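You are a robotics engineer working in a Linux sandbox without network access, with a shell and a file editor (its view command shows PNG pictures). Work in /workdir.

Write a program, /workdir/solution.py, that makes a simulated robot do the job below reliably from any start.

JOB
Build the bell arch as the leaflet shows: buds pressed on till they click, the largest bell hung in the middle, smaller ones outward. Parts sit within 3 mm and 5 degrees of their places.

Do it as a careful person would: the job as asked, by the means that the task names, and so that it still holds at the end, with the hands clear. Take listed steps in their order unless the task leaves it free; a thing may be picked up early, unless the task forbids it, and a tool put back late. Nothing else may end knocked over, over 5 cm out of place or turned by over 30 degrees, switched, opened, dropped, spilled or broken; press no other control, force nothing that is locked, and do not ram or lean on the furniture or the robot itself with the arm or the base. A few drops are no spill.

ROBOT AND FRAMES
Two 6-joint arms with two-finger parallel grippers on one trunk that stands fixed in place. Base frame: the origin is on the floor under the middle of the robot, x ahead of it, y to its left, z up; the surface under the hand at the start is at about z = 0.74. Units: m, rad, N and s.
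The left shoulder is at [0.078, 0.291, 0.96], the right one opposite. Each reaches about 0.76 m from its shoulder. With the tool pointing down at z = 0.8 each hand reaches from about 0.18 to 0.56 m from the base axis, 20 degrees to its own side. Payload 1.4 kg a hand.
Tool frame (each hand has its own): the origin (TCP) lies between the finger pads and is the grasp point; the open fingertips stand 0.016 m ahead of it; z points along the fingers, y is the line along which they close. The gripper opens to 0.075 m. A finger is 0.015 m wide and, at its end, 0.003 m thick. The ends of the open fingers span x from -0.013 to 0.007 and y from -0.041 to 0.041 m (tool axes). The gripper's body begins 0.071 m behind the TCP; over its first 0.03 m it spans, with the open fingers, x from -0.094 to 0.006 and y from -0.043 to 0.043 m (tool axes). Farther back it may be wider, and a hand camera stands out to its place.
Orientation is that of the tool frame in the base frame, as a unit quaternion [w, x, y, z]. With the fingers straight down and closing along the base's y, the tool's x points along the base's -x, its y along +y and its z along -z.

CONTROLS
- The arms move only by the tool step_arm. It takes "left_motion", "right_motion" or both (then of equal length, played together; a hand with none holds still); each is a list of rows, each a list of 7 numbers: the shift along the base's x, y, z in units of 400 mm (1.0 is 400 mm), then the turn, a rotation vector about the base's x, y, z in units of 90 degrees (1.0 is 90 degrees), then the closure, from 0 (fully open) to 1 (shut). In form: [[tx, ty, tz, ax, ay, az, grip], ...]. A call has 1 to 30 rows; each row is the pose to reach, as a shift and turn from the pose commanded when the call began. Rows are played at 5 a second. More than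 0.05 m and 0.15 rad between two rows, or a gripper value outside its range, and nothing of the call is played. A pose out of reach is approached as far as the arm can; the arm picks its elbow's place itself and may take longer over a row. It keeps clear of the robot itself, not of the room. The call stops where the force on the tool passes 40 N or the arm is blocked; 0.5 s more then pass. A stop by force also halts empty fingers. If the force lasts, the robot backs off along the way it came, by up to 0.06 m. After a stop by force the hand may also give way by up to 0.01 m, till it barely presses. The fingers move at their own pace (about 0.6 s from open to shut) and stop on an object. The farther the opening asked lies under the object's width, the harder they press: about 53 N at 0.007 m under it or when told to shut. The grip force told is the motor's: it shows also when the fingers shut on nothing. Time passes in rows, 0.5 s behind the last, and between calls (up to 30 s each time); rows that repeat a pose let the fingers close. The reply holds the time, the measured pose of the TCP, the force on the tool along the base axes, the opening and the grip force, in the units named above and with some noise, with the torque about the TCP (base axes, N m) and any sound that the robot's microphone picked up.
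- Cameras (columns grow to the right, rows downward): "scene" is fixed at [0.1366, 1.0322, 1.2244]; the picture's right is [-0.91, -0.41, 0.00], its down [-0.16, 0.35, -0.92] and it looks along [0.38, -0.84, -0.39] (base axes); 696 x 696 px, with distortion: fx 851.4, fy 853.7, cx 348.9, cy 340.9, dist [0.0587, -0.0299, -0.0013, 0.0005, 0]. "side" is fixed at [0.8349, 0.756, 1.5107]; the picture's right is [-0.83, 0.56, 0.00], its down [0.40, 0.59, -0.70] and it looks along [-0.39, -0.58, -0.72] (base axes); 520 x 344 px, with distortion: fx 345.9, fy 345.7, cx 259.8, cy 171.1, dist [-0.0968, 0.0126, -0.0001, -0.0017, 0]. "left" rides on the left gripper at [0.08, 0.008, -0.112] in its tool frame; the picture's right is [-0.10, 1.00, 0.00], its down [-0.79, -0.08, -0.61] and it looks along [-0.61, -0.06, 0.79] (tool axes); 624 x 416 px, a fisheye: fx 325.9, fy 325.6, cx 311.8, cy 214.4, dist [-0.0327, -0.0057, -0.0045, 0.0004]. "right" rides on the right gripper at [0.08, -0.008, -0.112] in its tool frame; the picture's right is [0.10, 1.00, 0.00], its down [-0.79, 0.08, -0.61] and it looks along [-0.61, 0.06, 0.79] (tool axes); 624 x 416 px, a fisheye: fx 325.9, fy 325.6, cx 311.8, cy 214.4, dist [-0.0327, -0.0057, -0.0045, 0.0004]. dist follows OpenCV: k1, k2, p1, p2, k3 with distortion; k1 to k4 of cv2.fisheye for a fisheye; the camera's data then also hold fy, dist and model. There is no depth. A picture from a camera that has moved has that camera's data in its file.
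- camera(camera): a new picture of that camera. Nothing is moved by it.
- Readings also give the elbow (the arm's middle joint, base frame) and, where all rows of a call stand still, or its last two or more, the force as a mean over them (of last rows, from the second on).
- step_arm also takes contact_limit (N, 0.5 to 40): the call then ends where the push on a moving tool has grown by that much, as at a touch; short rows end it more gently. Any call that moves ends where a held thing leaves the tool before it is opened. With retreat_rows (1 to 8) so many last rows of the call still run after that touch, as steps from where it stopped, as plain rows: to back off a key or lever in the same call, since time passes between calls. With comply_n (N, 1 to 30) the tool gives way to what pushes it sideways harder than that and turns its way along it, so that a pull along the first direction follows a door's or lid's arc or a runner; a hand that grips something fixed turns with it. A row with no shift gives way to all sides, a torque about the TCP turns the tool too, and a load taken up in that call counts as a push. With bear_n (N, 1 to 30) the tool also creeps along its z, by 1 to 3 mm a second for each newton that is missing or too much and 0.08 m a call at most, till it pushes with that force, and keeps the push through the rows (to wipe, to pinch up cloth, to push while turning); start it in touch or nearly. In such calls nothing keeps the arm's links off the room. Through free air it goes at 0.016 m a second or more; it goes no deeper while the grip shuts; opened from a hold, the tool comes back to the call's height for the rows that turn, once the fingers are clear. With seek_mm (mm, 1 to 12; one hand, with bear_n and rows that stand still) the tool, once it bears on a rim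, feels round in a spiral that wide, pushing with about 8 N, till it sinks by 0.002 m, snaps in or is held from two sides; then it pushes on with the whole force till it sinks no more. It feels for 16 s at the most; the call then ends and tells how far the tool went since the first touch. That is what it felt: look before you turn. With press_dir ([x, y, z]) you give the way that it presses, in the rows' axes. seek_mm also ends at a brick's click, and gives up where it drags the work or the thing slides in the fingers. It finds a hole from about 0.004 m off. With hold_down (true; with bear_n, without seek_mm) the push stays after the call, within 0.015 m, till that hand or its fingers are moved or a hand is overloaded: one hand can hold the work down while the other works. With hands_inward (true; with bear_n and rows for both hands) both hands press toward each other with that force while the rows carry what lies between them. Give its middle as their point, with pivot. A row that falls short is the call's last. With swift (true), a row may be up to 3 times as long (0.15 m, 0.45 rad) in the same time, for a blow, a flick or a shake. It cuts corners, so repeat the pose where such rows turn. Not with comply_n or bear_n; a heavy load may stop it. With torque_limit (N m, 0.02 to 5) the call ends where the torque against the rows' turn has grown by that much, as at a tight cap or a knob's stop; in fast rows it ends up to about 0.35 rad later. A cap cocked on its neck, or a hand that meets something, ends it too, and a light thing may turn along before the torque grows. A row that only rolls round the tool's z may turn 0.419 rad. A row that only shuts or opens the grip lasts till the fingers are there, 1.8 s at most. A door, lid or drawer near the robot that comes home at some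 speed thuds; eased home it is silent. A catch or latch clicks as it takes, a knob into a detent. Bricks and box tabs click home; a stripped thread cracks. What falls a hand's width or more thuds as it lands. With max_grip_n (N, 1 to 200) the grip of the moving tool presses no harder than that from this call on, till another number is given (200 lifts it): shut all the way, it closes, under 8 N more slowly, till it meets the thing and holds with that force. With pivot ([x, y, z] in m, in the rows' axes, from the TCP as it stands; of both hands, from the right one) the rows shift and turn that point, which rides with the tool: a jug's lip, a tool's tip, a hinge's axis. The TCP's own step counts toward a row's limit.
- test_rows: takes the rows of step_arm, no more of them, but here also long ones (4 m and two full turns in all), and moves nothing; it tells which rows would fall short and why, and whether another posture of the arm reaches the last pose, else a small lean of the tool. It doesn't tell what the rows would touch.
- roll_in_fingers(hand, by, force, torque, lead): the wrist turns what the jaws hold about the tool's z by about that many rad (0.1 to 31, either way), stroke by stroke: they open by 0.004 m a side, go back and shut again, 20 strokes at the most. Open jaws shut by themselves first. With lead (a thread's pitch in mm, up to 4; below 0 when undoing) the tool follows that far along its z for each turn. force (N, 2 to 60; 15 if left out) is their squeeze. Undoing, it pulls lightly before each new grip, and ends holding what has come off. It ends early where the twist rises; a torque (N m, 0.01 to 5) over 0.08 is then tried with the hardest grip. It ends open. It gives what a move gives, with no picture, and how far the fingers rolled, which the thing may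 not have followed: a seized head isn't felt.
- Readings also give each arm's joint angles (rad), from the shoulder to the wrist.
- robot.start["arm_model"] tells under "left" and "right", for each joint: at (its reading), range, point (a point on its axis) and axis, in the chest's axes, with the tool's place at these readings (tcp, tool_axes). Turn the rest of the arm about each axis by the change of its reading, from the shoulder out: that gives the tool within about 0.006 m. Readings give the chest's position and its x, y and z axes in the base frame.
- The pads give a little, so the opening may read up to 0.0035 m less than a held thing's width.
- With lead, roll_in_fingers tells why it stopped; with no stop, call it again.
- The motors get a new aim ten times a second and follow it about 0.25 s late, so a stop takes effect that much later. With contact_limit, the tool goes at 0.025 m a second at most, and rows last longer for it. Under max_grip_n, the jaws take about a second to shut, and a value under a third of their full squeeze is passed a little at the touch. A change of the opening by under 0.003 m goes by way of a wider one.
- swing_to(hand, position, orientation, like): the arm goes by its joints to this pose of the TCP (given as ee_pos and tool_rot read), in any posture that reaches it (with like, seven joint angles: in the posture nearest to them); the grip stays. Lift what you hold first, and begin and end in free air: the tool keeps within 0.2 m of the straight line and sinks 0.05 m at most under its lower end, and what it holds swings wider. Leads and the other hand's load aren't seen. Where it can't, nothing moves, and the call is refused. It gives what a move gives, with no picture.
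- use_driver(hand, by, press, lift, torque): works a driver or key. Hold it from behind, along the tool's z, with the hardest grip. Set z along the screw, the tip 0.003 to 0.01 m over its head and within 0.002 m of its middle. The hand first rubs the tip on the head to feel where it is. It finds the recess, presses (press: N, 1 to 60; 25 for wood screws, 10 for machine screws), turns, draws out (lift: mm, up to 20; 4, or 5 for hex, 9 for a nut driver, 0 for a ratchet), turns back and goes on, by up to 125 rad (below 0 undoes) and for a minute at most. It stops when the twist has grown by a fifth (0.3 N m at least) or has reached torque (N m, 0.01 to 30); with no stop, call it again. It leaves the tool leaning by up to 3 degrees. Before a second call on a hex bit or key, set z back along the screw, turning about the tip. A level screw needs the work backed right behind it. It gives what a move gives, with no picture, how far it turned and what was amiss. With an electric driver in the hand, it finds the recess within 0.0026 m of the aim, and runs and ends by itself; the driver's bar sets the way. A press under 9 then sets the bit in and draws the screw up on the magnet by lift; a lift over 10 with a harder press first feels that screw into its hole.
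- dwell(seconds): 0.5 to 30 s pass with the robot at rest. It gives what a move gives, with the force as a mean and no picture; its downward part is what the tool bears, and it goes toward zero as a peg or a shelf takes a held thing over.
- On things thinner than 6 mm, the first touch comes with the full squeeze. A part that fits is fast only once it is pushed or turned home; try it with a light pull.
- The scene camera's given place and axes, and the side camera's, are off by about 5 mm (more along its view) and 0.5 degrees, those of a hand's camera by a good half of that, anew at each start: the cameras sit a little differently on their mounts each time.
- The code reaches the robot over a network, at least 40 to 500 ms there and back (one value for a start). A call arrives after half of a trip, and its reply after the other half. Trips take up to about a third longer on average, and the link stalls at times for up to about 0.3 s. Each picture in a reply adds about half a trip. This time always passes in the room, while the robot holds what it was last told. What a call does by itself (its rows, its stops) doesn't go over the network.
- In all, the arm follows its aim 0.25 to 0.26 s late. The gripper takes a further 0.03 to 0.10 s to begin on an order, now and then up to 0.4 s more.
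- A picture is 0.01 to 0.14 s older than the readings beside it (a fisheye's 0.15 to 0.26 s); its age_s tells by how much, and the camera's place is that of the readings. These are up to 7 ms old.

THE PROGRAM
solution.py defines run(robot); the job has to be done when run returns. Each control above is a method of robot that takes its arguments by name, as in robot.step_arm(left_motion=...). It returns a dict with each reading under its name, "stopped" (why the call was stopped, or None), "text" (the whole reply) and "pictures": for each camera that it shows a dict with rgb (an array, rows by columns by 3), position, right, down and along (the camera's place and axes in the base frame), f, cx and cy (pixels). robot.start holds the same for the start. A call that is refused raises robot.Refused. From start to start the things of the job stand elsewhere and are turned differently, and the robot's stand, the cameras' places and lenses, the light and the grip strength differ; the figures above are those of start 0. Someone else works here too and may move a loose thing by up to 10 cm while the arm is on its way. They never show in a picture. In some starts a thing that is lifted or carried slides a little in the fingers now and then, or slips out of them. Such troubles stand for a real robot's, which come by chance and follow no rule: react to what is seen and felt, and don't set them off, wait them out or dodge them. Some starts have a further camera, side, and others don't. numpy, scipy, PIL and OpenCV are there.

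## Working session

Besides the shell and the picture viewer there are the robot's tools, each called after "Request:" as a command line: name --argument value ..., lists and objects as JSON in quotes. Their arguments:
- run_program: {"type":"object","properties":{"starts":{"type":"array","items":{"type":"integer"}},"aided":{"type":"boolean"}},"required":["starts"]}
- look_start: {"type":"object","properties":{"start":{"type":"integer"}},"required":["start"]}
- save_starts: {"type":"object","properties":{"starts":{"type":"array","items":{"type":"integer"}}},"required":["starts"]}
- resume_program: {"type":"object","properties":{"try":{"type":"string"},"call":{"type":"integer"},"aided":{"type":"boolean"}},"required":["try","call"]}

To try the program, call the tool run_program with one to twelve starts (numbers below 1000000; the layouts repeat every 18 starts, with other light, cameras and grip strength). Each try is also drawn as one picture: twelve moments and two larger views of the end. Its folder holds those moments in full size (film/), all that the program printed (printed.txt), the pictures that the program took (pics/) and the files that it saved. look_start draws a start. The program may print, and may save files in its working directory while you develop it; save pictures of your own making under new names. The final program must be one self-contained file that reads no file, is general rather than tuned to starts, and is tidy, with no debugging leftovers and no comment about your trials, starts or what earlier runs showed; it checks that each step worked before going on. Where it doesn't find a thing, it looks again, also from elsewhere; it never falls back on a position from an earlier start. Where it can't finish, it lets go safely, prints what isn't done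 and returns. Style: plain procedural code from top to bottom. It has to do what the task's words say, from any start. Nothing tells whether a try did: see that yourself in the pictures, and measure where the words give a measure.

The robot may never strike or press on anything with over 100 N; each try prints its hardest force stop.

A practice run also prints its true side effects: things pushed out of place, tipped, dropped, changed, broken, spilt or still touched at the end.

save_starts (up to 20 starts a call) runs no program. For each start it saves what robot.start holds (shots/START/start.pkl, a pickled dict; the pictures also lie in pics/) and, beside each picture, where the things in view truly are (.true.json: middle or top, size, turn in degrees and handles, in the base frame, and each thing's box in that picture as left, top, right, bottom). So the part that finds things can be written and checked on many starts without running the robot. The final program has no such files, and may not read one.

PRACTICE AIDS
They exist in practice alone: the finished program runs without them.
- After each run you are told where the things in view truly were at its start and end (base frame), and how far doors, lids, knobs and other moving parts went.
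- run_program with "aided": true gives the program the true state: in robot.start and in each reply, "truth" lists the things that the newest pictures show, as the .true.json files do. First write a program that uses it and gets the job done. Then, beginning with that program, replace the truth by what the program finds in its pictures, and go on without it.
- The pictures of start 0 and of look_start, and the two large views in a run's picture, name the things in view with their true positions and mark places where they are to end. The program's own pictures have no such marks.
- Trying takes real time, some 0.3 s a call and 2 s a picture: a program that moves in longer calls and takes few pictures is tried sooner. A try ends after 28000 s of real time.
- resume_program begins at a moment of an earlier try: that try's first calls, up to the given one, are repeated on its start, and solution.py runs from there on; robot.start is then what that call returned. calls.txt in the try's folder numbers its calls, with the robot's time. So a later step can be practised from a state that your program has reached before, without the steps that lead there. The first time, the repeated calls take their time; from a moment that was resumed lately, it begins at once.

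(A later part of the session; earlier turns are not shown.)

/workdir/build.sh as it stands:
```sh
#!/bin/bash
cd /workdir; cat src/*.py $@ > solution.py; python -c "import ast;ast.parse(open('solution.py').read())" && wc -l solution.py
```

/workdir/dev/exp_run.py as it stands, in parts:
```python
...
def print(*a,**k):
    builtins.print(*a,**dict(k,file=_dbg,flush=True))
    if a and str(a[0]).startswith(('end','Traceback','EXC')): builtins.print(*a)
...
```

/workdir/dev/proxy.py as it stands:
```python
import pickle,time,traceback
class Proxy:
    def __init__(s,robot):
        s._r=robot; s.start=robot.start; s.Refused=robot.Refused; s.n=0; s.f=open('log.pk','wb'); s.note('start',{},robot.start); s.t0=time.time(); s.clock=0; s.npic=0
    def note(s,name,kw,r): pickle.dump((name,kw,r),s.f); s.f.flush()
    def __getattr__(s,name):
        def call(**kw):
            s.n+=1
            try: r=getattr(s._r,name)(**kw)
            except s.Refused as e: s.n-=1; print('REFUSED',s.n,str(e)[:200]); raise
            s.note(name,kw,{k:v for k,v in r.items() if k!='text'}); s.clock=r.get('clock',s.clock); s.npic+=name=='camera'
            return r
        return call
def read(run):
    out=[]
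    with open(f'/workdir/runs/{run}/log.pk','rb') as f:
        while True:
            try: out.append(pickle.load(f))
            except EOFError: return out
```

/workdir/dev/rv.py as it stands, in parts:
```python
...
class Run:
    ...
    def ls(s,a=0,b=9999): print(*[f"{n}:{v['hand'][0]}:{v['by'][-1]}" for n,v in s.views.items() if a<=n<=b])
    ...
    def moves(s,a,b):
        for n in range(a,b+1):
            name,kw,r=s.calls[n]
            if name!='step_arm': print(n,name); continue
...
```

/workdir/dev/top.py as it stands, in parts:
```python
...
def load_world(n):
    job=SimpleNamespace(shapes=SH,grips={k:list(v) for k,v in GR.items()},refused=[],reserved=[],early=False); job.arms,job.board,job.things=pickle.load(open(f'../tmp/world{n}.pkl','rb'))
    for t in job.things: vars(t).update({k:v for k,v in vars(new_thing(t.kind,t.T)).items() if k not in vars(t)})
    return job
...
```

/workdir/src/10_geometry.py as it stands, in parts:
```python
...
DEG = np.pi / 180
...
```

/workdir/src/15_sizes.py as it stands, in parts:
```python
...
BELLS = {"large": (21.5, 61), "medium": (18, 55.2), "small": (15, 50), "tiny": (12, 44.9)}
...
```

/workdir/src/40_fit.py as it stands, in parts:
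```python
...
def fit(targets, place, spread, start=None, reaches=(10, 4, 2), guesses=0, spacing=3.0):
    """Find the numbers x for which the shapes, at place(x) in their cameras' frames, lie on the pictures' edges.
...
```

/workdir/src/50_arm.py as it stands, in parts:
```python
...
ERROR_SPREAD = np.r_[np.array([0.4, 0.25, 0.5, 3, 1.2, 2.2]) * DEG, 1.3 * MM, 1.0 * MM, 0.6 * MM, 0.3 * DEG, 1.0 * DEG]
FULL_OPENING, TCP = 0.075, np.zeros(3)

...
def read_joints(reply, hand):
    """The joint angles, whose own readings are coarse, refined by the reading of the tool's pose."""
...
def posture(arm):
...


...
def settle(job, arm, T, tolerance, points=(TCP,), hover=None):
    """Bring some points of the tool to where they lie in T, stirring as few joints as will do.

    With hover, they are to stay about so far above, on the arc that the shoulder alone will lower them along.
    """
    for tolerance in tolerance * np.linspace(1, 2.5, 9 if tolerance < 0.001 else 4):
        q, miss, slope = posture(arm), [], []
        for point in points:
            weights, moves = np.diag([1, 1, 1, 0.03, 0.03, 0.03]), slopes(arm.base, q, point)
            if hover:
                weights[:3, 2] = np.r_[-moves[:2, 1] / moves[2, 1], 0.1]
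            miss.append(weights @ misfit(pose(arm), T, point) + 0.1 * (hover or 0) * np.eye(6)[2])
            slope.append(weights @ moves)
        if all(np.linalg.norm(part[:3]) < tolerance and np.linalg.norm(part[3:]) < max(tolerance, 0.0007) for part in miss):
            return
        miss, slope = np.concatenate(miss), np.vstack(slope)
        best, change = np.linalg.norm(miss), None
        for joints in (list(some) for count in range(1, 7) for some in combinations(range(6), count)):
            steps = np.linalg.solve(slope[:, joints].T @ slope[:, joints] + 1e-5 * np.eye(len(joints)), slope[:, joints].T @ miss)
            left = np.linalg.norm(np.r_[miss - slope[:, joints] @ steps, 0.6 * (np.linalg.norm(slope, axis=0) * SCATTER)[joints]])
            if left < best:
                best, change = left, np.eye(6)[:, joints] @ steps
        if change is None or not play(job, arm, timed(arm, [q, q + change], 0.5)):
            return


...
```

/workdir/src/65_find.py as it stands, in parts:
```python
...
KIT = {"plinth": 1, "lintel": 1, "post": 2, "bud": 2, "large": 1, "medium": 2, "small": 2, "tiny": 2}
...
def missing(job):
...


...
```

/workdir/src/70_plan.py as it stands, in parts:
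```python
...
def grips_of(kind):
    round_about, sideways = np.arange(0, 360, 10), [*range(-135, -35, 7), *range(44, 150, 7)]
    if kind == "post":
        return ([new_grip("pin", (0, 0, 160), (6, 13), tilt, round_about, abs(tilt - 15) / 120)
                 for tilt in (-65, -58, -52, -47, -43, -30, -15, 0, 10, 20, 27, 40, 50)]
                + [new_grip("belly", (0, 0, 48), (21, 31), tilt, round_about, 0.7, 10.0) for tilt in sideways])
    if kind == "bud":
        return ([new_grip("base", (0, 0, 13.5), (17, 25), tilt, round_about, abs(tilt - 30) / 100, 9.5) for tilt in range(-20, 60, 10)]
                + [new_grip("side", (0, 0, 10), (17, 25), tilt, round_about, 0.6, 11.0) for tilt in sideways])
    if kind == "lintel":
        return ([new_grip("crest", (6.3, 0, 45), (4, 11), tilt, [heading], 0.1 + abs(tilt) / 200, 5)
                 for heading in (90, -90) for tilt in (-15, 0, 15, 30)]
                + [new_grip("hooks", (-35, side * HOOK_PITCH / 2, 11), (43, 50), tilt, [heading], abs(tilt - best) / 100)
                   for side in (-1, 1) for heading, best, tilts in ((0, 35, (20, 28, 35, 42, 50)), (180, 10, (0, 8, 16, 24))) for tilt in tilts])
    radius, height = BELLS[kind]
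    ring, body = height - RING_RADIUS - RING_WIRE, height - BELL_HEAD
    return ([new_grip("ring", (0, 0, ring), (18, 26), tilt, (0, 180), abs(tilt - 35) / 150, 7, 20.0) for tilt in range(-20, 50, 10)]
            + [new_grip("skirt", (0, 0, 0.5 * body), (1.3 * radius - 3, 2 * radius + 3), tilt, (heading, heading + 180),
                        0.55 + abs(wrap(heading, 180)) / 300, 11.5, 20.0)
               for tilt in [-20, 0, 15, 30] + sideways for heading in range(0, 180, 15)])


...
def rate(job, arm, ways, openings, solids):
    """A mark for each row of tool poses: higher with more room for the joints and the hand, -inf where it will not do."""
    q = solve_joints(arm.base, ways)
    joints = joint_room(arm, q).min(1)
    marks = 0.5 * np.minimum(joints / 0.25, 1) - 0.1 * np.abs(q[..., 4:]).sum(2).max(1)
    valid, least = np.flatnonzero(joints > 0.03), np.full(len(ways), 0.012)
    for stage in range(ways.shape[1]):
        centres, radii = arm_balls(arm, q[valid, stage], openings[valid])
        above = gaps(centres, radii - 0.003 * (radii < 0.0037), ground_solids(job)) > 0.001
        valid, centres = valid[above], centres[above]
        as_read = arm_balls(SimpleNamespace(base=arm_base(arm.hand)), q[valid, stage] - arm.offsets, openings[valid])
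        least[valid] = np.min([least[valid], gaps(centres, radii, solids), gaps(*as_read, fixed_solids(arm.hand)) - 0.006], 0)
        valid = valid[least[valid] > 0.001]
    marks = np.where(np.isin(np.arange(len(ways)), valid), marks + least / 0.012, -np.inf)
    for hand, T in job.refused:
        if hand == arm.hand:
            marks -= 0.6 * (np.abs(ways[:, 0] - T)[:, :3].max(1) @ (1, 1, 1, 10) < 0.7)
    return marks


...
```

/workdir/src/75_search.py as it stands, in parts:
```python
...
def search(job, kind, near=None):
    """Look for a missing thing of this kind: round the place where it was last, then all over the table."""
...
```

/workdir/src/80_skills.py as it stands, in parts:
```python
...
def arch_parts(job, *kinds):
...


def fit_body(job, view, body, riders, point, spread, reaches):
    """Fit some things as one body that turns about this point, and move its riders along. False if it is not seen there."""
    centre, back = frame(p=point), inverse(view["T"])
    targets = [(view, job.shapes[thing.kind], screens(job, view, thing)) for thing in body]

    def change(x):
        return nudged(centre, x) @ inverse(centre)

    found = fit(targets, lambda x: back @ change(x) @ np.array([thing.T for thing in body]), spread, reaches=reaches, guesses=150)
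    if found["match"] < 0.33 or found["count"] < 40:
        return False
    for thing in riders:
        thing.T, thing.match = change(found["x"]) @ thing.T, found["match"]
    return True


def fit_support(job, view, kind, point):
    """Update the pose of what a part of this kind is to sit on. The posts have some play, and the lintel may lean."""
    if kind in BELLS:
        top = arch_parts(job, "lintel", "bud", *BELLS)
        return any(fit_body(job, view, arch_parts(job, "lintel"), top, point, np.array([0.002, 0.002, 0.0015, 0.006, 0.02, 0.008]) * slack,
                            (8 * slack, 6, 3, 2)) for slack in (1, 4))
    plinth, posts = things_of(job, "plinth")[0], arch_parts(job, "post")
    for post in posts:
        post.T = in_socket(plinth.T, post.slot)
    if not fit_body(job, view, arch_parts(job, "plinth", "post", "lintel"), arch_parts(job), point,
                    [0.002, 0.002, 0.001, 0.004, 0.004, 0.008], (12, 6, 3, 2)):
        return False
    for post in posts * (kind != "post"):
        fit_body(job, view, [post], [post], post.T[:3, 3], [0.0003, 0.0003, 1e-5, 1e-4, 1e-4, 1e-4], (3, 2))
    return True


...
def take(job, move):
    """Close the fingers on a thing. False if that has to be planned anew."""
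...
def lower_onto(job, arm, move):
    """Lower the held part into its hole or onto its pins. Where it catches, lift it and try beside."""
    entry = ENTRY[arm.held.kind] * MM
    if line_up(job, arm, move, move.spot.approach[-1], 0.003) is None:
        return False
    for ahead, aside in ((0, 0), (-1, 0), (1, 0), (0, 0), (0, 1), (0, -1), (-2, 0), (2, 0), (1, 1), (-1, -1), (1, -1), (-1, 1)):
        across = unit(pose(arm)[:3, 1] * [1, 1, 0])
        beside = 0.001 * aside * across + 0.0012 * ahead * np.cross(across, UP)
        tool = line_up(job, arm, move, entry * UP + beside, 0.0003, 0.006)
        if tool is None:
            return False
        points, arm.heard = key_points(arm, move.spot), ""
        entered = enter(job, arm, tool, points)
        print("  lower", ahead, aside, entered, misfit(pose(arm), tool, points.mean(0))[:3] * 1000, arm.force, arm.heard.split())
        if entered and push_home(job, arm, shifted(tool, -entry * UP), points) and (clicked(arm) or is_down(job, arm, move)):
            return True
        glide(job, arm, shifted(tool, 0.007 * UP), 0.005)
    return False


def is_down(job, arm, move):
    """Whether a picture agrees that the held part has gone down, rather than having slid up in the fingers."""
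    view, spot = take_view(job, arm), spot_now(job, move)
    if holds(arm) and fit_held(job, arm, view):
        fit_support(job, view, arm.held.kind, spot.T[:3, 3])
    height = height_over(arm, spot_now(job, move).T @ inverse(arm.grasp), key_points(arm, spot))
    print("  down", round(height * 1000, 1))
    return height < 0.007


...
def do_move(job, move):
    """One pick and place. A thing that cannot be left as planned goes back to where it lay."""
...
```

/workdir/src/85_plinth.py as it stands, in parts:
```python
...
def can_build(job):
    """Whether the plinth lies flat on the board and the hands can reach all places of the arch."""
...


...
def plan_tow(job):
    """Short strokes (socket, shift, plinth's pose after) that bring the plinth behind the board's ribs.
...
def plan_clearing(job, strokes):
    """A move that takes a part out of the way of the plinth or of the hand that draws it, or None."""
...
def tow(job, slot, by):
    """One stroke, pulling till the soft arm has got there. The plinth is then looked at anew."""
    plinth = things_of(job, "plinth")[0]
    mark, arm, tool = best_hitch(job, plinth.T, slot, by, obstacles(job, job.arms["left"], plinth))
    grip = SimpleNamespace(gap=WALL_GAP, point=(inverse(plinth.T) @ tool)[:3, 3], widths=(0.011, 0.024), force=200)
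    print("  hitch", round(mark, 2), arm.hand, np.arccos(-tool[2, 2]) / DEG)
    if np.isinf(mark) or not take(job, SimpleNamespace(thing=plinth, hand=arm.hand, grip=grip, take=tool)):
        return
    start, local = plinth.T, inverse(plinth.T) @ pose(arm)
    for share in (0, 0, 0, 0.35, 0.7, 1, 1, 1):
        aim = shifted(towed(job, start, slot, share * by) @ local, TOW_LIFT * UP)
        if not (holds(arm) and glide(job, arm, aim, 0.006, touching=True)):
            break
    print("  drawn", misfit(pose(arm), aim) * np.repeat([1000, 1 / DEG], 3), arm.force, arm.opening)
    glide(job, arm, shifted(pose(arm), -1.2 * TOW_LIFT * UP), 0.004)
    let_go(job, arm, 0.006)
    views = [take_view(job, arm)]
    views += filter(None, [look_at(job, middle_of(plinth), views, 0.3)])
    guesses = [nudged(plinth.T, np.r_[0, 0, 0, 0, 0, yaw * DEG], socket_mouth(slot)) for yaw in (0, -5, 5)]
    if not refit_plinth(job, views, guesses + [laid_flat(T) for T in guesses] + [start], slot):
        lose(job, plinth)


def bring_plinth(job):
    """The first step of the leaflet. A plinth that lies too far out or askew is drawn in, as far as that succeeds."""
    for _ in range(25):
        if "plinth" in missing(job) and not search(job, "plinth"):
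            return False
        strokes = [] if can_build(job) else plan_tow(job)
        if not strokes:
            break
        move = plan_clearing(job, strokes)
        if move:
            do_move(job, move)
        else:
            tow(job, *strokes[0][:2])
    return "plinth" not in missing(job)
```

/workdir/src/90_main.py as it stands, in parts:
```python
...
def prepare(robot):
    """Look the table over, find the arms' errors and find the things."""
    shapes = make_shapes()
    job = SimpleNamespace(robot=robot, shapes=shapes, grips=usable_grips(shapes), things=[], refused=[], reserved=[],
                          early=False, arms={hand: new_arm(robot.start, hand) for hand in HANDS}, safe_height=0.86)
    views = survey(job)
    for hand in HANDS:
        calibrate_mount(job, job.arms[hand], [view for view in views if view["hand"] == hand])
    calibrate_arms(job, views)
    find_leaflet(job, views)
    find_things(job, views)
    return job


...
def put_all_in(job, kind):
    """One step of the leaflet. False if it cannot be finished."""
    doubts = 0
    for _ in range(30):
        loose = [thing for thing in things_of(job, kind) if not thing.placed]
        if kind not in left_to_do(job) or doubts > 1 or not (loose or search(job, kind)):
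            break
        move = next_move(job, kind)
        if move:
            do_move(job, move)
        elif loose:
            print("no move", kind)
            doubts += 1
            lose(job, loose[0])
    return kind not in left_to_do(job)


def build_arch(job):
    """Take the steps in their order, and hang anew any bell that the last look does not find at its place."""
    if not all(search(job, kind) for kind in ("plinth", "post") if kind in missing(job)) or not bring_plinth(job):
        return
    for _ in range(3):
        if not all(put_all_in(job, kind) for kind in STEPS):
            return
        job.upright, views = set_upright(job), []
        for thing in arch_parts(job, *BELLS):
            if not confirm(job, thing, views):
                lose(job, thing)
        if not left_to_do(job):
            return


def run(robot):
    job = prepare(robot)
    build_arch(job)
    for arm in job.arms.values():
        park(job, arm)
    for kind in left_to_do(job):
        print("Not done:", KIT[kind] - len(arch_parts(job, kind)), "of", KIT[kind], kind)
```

```bash
cd /workdir/dev && cat > t72.py <<'E'
from rv import *
R=Run('010_start0')
R.ls(430,500)
R.moves(440,470)
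for n in range(444,460):
    name,kw,r=R.calls[n]
    if name=='step_arm':
        h='left' if 'left_motion' in kw else 'right'; print(n,(read_joints(r,h)/DEG).round(1))
E
python t72.py; grep -n -A6 "^#4[34]" ../runs/010_start0/dbg.txt | head -60
```

```text
430:r:line_up 442:r:put_in 445:l:take 447:l:take 460:l:do_move 462:l:set_down 468:l:set_down 470:l:take 473:l:take 482:l:do_move 485:l:set_down 490:l:set_down 492:l:take 494:l:take 497:l:take
440 r 2 [0.3 0.4 1.1] [ 0.1 -0.1 -0. ] -> [456.3 115.4 934. ] F [-2.0, -1.7, 0.3] w 33.4   {'max_grip_n': 200}
441 r 5 [-33.4   2.8  64.2] [ 2.1 -2.5 -1. ] -> [425.7 118.9 962.5] F [0.6, 1.8, -2.2] w 33.4   
442 camera
443 r 25 [-211.7 -606.1   36.1] [  6.9  26.6 -42.3] -> [ 216.5 -492.9 1023. ] F [3.1, -1.7, 2.0] w 33.4   
444 l 14 [ 385.7    5.3 -185.1] [ 14.4   2.9 -55.9] -> [594.8 498.  845.8] F [-9.8, -3.3, -1.9] w 48.2   
445 camera
446 l 7 [  3.9   8.3 -49.3] [-2.8  2.5 -0.8] -> [604.1 508.6 796.8] F [-10.3, -3.3, -0.4] w 48.2   
447 camera
448 l 1 [-2.  -0.7  1.5] [-0.1  0.3 -0. ] -> [597.9 506.6 790. ] F [-9.1, -3.9, -0.3] w 48.2   
449 l 4 [ 10.    0.1 -20. ] [-0.6 -3.3  3.5] -> [599.3 506.1 768.8] F [4.0, 0.8, 3.2] w 48.2   
450 l 3 [19.6  5.9 25.3] [ 1.2 -4.6  0.3] -> [632.5 516.1 807.3] F [-10.7, -2.9, 0.0] w 48.2   
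451 l 4 [-22.2  -6.  -24.7] [-0.9  5.5 -1.9] -> [612.  509.8 770.6] F [8.9, 3.0, 0.8] w 48.2   
452 l 3 [12.6  3.  24.7] [ 0.3 -3.1  1.7] -> [620.3 512.4 797.2] F [-5.9, -1.2, -0.6] w 48.2   
453 l 1 [  1.2  -4.4 -12.3] [ 1.2  1.7 -0.1] -> [632.8 513.2 802.6] F [-6.3, -1.0, 0.8] w 48.2   
454 l 4 [-10.7  -2.1 -28.3] [-0.1  2.7 -1.7] -> [607.9 505.8 768.5] F [4.6, 2.1, 5.9] w 48.2   
455 l 3 [11.8  2.6 10.8] [ 0.3 -3.2  1.6] -> [614.2 507.6 771.2] F [-9.5, -2.8, 1.2] w 48.2   
456 l 3 [ 0.9  0.3 -4.3] [ 0.1 -0.2 -0. ] -> [622.5 510.8 772. ] F [-5.5, -2.6, 1.0] w 48.2 stopped in row 3 (left hand): the force on the tool passed its limit at 40 N (the readings are from after the stop); the commanded pose is now the measured one {'stops so far': '1, the hardest at 40 N', 'stopped in row 3 (left hand)': 'the force on the tool passed its limit at 40 N (the readings are from after the stop); the commanded pose is now the measured one'} 
457 l 2 [-0. -0. -0.] [-0.  0. -0.] -> [621.4 510.4 774. ] F [-0.3, -0.3, 2.5] w 28.9  {'stops so far': '1, the hardest at 40 N'} {'max_grip_n': 20.0}
458 l 2 [-0. -0. -0.] [-0.  0. -0.] -> [624.3 511.6 776.2] F [-3.4, -1.2, 1.4] w 28.9  {'stops so far': '1, the hardest at 40 N'} {'max_grip_n': 20.0}
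459 l 6 [-15.6   3.1  44.3] [-0.4  0.2 -0.5] -> [603.6 509.1 796.3] F [10.7, 3.0, -1.2] w 28.9  {'stops so far': '1, the hardest at 40 N'} 
460 camera
461 l 30 [-288.1 -107.5  -16.8] [ 4.4  3.3 36.9] -> [319.1 405.7 802. ] F [0.7, -0.2, 2.0] w 28.9  {'stops so far': '1, the hardest at 40 N'} 
462 camera
463 l 3 [  0.5  -0.7 -14. ] [ 1.4 -0.1 -0.7] -> [320.  404.6 786.4] F [-0.3, 0.9, 2.3] w 28.9  {'stops so far': '1, the hardest at 40 N'} 
464 l 3 [ 9.3  3.1 12.4] [ 1.1 -3.   0.2] -> [323.1 405.  788. ] F [4.3, 0.6, -3.0] w 28.9  {'stops so far': '1, the hardest at 40 N'} 
465 l 4 [ -8.7  -0.6 -22.2] [-0.2  2.9 -0. ] -> [323.9 406.6 783.9] F [-2.0, -2.7, 12.5] w 28.9  {'stops so far': '1, the hardest at 40 N'} 
466 l 2 [4.9 0.9 6. ] [ 0.2 -1.2  0. ] -> [322.3 410.7 786. ] F [-2.3, -1.6, 12.6] w 47.5  {'stops so far': '1, the hardest at 40 N'} {'max_grip_n': 200}
467 l 5 [  2.8 -17.9  56.8] [ 0.9 -1.7  0.7] -> [319.9 390.8 825. ] F [-0.3, 2.2, -3.8] w 47.8  {'stops so far': '1, the hardest at 40 N'} 
468 camera
469 l 19 [43.2 39.2  1.2] [-37.7  29.8  12.9] -> [369.  434.1 838.1] F [-6.8, -2.8, 0.3] w 47.8  {'stops so far': '1, the hardest at 40 N'} 
470 camera
444 [ 17.5  62.4  41.9  51.4   2.5 -28.7]
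446 [ 18.4  73.5  30.8  53.1   1.5 -30.1]
448 [ 18.4  73.7  31.6  53.8   1.5 -30.1]
449 [ 18.5  74.8  34.1  49.8   1.3 -28. ]
450 [ 18.5  73.7  30.   46.4   1.2 -27.3]
451 [ 18.5  75.4  33.2  47.1   1.1 -27.8]
452 [ 18.5  73.8  31.   48.5   1.1 -27.5]
453 [ 18.2  77.5  23.   50.7   1.3 -27.4]
454 [ 18.2  79.2  25.4  53.5   1.5 -27.8]
455 [ 18.1  77.9  27.9  50.3   1.6 -27.5]
456 [ 18.2  78.2  27.6  48.2   1.6 -27.6]
457 [ 18.2  78.   27.7  48.7   1.6 -27.6]
458 [ 18.2  78.8  25.7  49.3   1.6 -27.6]
459 [ 18.6  71.4  35.3  49.9   1.5 -27.9]
61:#442 t721 r1094 small rest left rim 0 p0.0 m1.5 from [624. 505. 747.]
62-  take [-7.9 -2.6 -4.8] 28.9 0.37
63-#468 t779 r1166 small rest left skirt 79 p26.0 m1.1 from [333. 409. 770.]
64-  take [-1.6  0.4 -0.1] 22.9 0.7
65-#490 t822 r1217 small goal 2 left ring 30 p0.0 m0.3 from [370. 470. 777.]
66-#492 t826 r1221 small goal 2 left ring 30 p0.0 m0.3 from [368. 468. 770.]
67-  take [-3.  -0.2 -1.5] 21.5 0.74
```

```bash
cd /workdir && python - <<'E'
import re
def sub(f,a,b):
    s=open('src/'+f).read(); assert s.count(a)==1,(f,a,s.count(a)); open('src/'+f,'w').write(s.replace(a,b))
sub('50_arm.py','''    for tolerance in tolerance * np.linspace(1, 2.5, 9 if tolerance < 0.001 else 4):
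        q, miss, slope = posture(arm), [], []''','''    def too_low(miss):
        return np.maximum(10 * miss[2::6] - hover / 2, 0).max() if hover else 0.0

    for tolerance in tolerance * np.linspace(1, 2.5, 9 if tolerance < 0.001 else 4):
        q, miss, slope = posture(arm), [], []''')
sub('50_arm.py','''        if all(np.linalg.norm(part[:3]) < tolerance and np.linalg.norm(part[3:]) < max(tolerance, 0.0007) for part in miss):
            return
        miss, slope = np.concatenate(miss), np.vstack(slope)
        best, change = np.linalg.norm(miss), None
''','''        miss, slope = np.concatenate(miss), np.vstack(slope)
        if np.all(np.linalg.norm(miss.reshape(-1, 2, 3), axis=2) < (tolerance, max(tolerance, 0.0007))) and too_low(miss) < 0.001:
            return
        best, change = np.linalg.norm(miss) + too_low(miss), None
''')
sub('50_arm.py','''[joints]])
            if left < best:''','''[joints]])
            left += too_low(miss - slope[:, joints] @ steps)
            if left < best:''')
sub('80_skills.py','0.0003, 0.006)','0.0003, 0.007)')
sub('80_skills.py','    return height < 0.007\n','    return height < (0.007 if arm.held.kind == "lintel" else 0.01)\n')
sub('70_plan.py','abs(tilt - 15) / 120)','abs(tilt - 15) / 120 + 0.3 * (tilt < -20))')
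sub('70_plan.py','''- 0.1 * np.abs(q[..., 4:]).sum(2).max(1)
''','''- 0.1 * np.abs(q[..., 4:]).sum(2).max(1) - 2 * np.maximum(STRETCHED - q[:, 0, 2], 0)
''')
sub('50_arm.py','FULL_OPENING, TCP = 0.075, np.zeros(3)','FULL_OPENING, TCP, STRETCHED = 0.075, np.zeros(3), 42 * DEG')
sub('80_skills.py','''def fit_body(job, view, body, riders, point, spread, reaches):
''','''def fit_body(job, view, body, riders, point, spread, searches=((1, (10, 6, 3, 2)), (4, (32, 12, 6, 3, 2)))):
''')
sub('80_skills.py','''    found = fit(targets, lambda x: back @ change(x) @ np.array([thing.T for thing in body]), spread, reaches=reaches, guesses=150)
    if found["match"] < 0.33''','''    tries = [fit(targets, lambda x: back @ change(x) @ np.array([thing.T for thing in body]), slack * np.array(spread),
                 reaches=reaches, guesses=150 * slack) for slack, reaches in searches]
    found = tries[-1] if tries[-1]["match"] > tries[0]["match"] + 0.04 else tries[0]
    if found["match"] < 0.33''')
sub('80_skills.py','''        top = arch_parts(job, "lintel", "bud", *BELLS)
        return any(fit_body(job, view, arch_parts(job, "lintel"), top, point, np.array([0.002, 0.002, 0.0015, 0.006, 0.02, 0.008]) * slack,
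                            (8 * slack, 6, 3, 2)) for slack in (1, 4))
''','''        return fit_body(job, view, arch_parts(job, "lintel"), arch_parts(job, "lintel", "bud", *BELLS), point,
                        [0.002, 0.002, 0.0015, 0.006, 0.02, 0.008])
''')
sub('80_skills.py','''point,
                    [0.002, 0.002, 0.001, 0.004, 0.004, 0.008], (12, 6, 3, 2)):''','''point, [0.002, 0.002, 0.001, 0.004, 0.004, 0.008]):''')
sub('80_skills.py','1e-4, 1e-4, 1e-4], (3, 2))','1e-4, 1e-4, 1e-4], [(1, (3, 2))])')
sub('85_plinth.py','''    if np.isinf(mark) or not take(job, SimpleNamespace(thing=plinth, hand=arm.hand, grip=grip, take=tool)):
        return
''','''    if np.isinf(mark) or not take(job, SimpleNamespace(thing=plinth, hand=arm.hand, grip=grip, take=tool)):
        return
''')
sub('90_main.py','''    for _ in range(30):
        loose = [thing''','''    for _ in range(30):
        if not arch_parts(job, "post") and not bring_plinth(job):
            break
        loose = [thing''')
sub('90_main.py','''    if not all(search(job, kind) for kind in ("plinth", "post") if kind in missing(job)) or not bring_plinth(job):
        return
''','''    if not all(search(job, kind) for kind in ("plinth", "post") if kind in missing(job)):
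        return
''')
sub('90_main.py','early=False, arms','early=False, upright=False, tows=0, arms')
sub('90_main.py','''kind)), "of", KIT[kind], kind)
''','''kind)), "of", KIT[kind], kind)
    if not job.upright:
        print("Not done: the arch was not seen to stand upright")
''')
sub('85_plinth.py','''    for _ in range(25):
        if "plinth" in missing(job) and not search(job, "plinth"):
            return False
        strokes = [] if can_build(job) else plan_tow(job)
        if not strokes:
            break
        move = plan_clearing(job, strokes)
        if move:
            do_move(job, move)
        else:
            tow(job, *strokes[0][:2])
    return "plinth" not in missing(job)
''','''    while "plinth" not in missing(job) or search(job, "plinth"):
        strokes = plan_tow(job) if job.tows < 30 and not can_build(job) else []
        if not strokes:
            return True
        job.tows += 1
        move = plan_clearing(job, strokes)
        if move:
            do_move(job, move)
        else:
            tow(job, *strokes[0][:2])
    return False
''')
E
./build.sh dev/exp_run.py && cd dev && cat t24.py && cat t62.py && cat lib.py
```

```text
2291 solution.py
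from top import *
def label(m):
    g=m.grip; return f"{m.thing.kind[:2]}{'' if m.spot.goal else '~' if m.spot.T[2,2]>.9 else '_'}{m.hand[0].upper()}{g.name[0]}{g.tilt}"+(f'p{m.pitch:.0f}' if m.pitch else '')+(f'({m.risk:.1f})' if m.risk>.6 else '')
def simulate(n,job=None,until=None):
    job=job or load_world(n); out=[]; t0=time.time()
    for kind in STEPS:
        if kind==until: return job
        for it in range(12):
            if all(t.placed for t in things_of(job,kind)): break
            m=next_move(job,kind)
            if m is None:
                t=[t for t in things_of(job,kind) if not t.placed][0]; g=goals_of(job,kind)[0]
                out.append(f'{kind}:FAIL(take{np.isfinite(choices(job,t,lying_at(t.T)).risks).sum()},leave{np.isfinite(choices(job,t,g).risks).sum()})'); t.T,t.placed,t.slot=g.T,True,g.slot; continue
            out.append(label(m)); m.thing.T=m.spot.T; m.thing.moves+=1
            if m.spot.goal: m.thing.placed,m.thing.slot=True,m.spot.slot
    print(n,f'{time.time()-t0:.0f}s',*out,flush=True)
if __name__=='__main__':
    for n in [int(a) for a in sys.argv[1:]]: simulate(n)
from top import *
ims=[]
for run,n in (('010_start14',28),('010_start7',28)):
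    job=load_state(run,n); t=time.time(); st=plan_tow(job)
    ims.append(top(job,f'{run} {n}',[(T,.05,.195) for _,_,T in st],640))
    print([(s,(b*1000).round().tolist()) for s,b,_ in st],time.time()-t)
    P=things_of(job,'plinth')[0]; T=laid_flat(P.T); solids=fixed_solids("left") + solids_of(things_of(job, "leaflet")[0])
    for s,b,T2 in st:
        m,arm,tool=best_hitch(job,T,s,b,solids); P.T=T=T2; print(round(m,2),arm.hand,round(np.arccos(-tool[2,2])/DEG),can_build(job),end=' | ')
    print()
sheet(ims,'a',2)
for n in range(18):
    try: job=load_world(n)
    except Exception: continue
    if n in(7,14): continue
    fut=when_due(job,'tiny'); fut.things=[t for t in fut.things if t.placed or t.kind in('plinth','leaflet')]
    m,arm,L=crest_hold(fut); print(n,(things_of(job,'plinth')[0].T[:2,3]*1000).round(),round(m,2),arm.hand[0],round(np.arcsin(L[2,1])/DEG),round(np.arcsin(L[2,0])/DEG),end=' | ')
import glob,os,sys,time,pickle
os.environ.setdefault('OMP_NUM_THREADS','1')
sys.path.insert(0,'/workdir/dev')
for _f in sorted(glob.glob('/workdir/src/*.py')): exec(compile(open(_f).read(),_f,'exec'))
from util import sheet
from proxy import read
np.set_printoptions(precision=2,suppress=True,linewidth=170)
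COL=[(0,255,0),(0,255,255),(255,255,0),(255,0,255),(255,128,0),(120,120,255),(255,0,0)]
def draw(view,items,K=2,crop=None,flip=True):
    im=cv2.resize((255*(view['rgb'].clip(0,255)/255.)**0.75).astype(np.uint8),None,fx=K,fy=K,interpolation=cv2.INTER_CUBIC); allp=[]
    for shape,T,screens in items:
        P,N,st,px=visible_outline(view,shape,T,screens); allp.append(px)
        for u,s in zip(px,st): cv2.circle(im,tuple(int(v) for v in (u+0.5)*K),0 if K<3 else 1,COL[s],-1)
    if crop:
        p=allp[0]; c=((p.min(0)+p.max(0))/2*K).astype(int) if len(p) else np.array([300,200])*K
        im=np.pad(im,((crop,crop),(crop,crop),(0,0)))[c[1]+crop//2:c[1]+crop//2+crop,c[0]+crop//2:c[0]+crop//2+crop]
    return im[::-1,::-1] if flip and view['lens']['model']=='fisheye' else im
def kind_of(name): return [k for k in ('large','medium','small','tiny','bud','post','lintel','plinth','board','leaflet') if k in name][0]
```

```bash
cd /workdir/dev && sed -i 's/reserved=\[\],early=False)/reserved=[],early=False,tows=0,upright=False)/' top.py && ls ../tmp/world*.pkl | tr '\n' ' ' && (python t24.py 0 1 2 3 4 5 6 8 > ../tmp/o1.txt 2>&1 & python t24.py 11 12 13 16 17 9 10 15 > ../tmp/o2.txt 2>&1; wait); cat ../tmp/o1.txt ../tmp/o2.txt; python t62.py | cut -c1-600
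```

```text
../tmp/world0.pkl ../tmp/world1.pkl ../tmp/world11.pkl ../tmp/world12.pkl ../tmp/world13.pkl ../tmp/world14.pkl ../tmp/world16.pkl ../tmp/world17.pkl ../tmp/world2.pkl ../tmp/world3.pkl ../tmp/world4.pkl ../tmp/world5.pkl ../tmp/world6.pkl ../tmp/world7.pkl ../tmp/world8.pkl 0 43s poLb58 poRb58 li~Lc0 liLh35 buLb30 buLb30 laLr30 meLr30 me_Rs128(1.5) meRs121p34(1.0) smRr40 sm_Ls135(1.5) sm~Ls72p20(0.9) smLr40 tiLr40 ti~Lr10 tiLr40
1 47s sm_Rs135(1.9) poRp20 poLp20 li~Lc-15 liLh35 buRb30 buLb30 la_Ls128(1.0) laLs93p12 meRr30 me~Lr0 meLr30 smLr30 sm~Ls72p20(1.0) smLr30 tiRr40 ti~Rr30 tiLr40
2 38s poLp27 poRb58 li~Lc0 liLh16 buLb30 bu_Ls135(1.3) bu~Rs58p7(0.8) buLb30 la_Ls121(1.3) la~Ls79p22(1.1) laLr30p12 meLr20 me~Rr30(0.6) meLr20 smLr30 smLr20 tiLr20 ti~Rr30(0.6) tiLr20
3 43s poRp10 poLb72(0.6) li~Lc0 liLh35 buRb30 buLb30 la~Ls30(0.8) laLr30 meRr20 me~Lr-10(0.8) meLr30 smLr30 smLr30 ti_Rs-107(1.3) tiRs79p24(0.7) ti~Rs0(1.6) tiLr40
4 8s poLp20 poLb58 li~Lc0 liLh35 buLb30 buLb30 laLr30 meLr30 meLr30 smLr30 smLr30 tiRr40 ti~Lr0(0.6) tiLr40
5 14s sm~Rr40 poLp27 poLb58 li~Lc0 liLh35 buRb40 buLb30 laLr30 meLr30 me~Rs30(0.9) meRr40 smRr30 sm~Ls51(0.9) smLr30 tiRr40 tiLr30
6 13s poLp20 poRp27 li~Lc15 liLh35 buRb30 buLs86(1.1) laLs107p24(0.6) meLr30 meLr30 smLr30 smRr40 tiLr40 tiRr40
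8 17s poLp20 po_Lb93(1.3) poLb65(0.6) li~Lc0 liLh35 buLb30 buLb20 laLr30 meLr30 me~Rr30 meLr30 smLr30 sm~Lr10 smLr30 tiLr30 tiRr40
11 18s poLp20 po_Rb107(1.1) poRb65 li~Lc0 liLh35 buRb30 buLb30 laLr10p-24 meLr40 meRr30 smLr30 sm~Rr0(0.6) smRr30 tiRr30 ti~Rr0(0.6) tiLr40
12 47s me_Lr0(2.2) poLp20 poRb58 liLh28 buLb30 buLb40 laLr30 meLr30 me~Ls86p28(1.4) meLr30 smLr30 smLr20 tiLr30 tiRr40p-12
13 40s poRb58 po_Lb79(1.1) poLb65 li~Lc15 liLh35 buRb30 buLb30 la_Ls114(1.8) la~Ls79p22(1.1) laRr30 meLr30 meRr30 smLr30 smRr30 tiRr40 ti~Rr30 tiLr40
16 40s bu_Ls121(1.5) poLp20 po_Lb100(1.4) po~Rp50(0.7) sm~Rr-10(0.8) poLp10 li~Lc0 liLh35 buRb30 bu~Ls65p14(0.8) buLb30 laLr30 meLr30 meLr20 smLr30 smLr30 tiLr30 ti~Lr0 tiLr40
17 56s poLp20 poLp20 li~Lc0 liLh35 buLb30 buLb30 la_Ls114(1.6) la~Ls65p12(1.0) laLr30 meLr30 me_Rs114(1.5) me~Ls-58p-21(1.0) meLr30 sm~Lr10 smLr30 sm~Lr-20(0.7) smRr30 tiRr40 ti~Ls-20p-10(1.2) tiLr40
Traceback (most recent call last):
  File "/workdir/dev/t24.py", line 18, in <module>
    for n in [int(a) for a in sys.argv[1:]]: simulate(n)
                                             ~~~~~~~~^^^
  File "/workdir/dev/t24.py", line 5, in simulate
    job=job or load_world(n); out=[]; t0=time.time()
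               ~~~~~~~~~~^^^
  File "/workdir/dev/top.py", line 4, in load_world
    job=SimpleNamespace(shapes=SH,grips={k:list(v) for k,v in GR.items()},refused=[],reserved=[],early=False,tows=0,upright=False); job.arms,job.board,job.things=pickle.load(open(f'../tmp/world{n}.pkl','rb'))
                                                                                                                                                                              ~~~~^^^^^^^^^^^^^^^^^^^^^^^^^^^^^
FileNotFoundError: [Errno 2] No such file or directory: '../tmp/world9.pkl'
[(-1, [-69.0, 9.0, 0.0]), (1, [-70.0, 1.0, 0.0]), (-1, [-46.0, 1.0, 0.0]), (1, [-37.0, -2.0, 0.0])] 0.04091453552246094
1.48 left 34 False | 1.39 right 34 False | 1.47 left 34 False | 1.39 right 34 True | 
[(1, [4.0, 70.0, 0.0]), (1, [4.0, 70.0, 0.0]), (1, [4.0, 70.0, 0.0]), (1, [4.0, 70.0, 0.0]), (1, [1.0, 15.0, 0.0]), (-1, [-67.0, -19.0, 0.0]), (-1, [-67.0, -19.0, 0.0]), (-1, [-37.0, -11.0, 0.0])] 0.1115117073059082
1.39 left 34 False | 1.45 left 34 False | 1.37 left 34 False | 1.35 left 34 False | 1.42 left 34 False | 1.15 left 46 False | 1.37 left 34 True | 1.39 right 34 True | 
0 [480. 199.] 1.0 l -12 15 | 1 [446.  79.] 1.16 l 6 -30 | 2 [459. 200.] 1.25 l 0 -30 | 3 [382.  59.] 1.23 r 0 -30 | 4 [452. 211.] 1.03 l 12 -15 | 5 [549.  85.] 0.87 l 18 -28 | 6 [483.  92.] 0.87 l 18 -28 | 8 [390. 246.] 1.06 l 12 0 | 11 [440.  43.] 1.2 l 6 -30 | 12 [534. 197.] 0.88 l 18 -14 | 13 [495.  48.] 1.04 l 12 -29 | 16 [393. 248.] 1.05 l 12 0 | 17 [376. 201.] 1.15 l 6 -30 | 
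```

```bash
cd /workdir && cat dev/cfg.py && ./build.sh dev/exp_run.py
```

```text
resume=None
2291 solution.py
```

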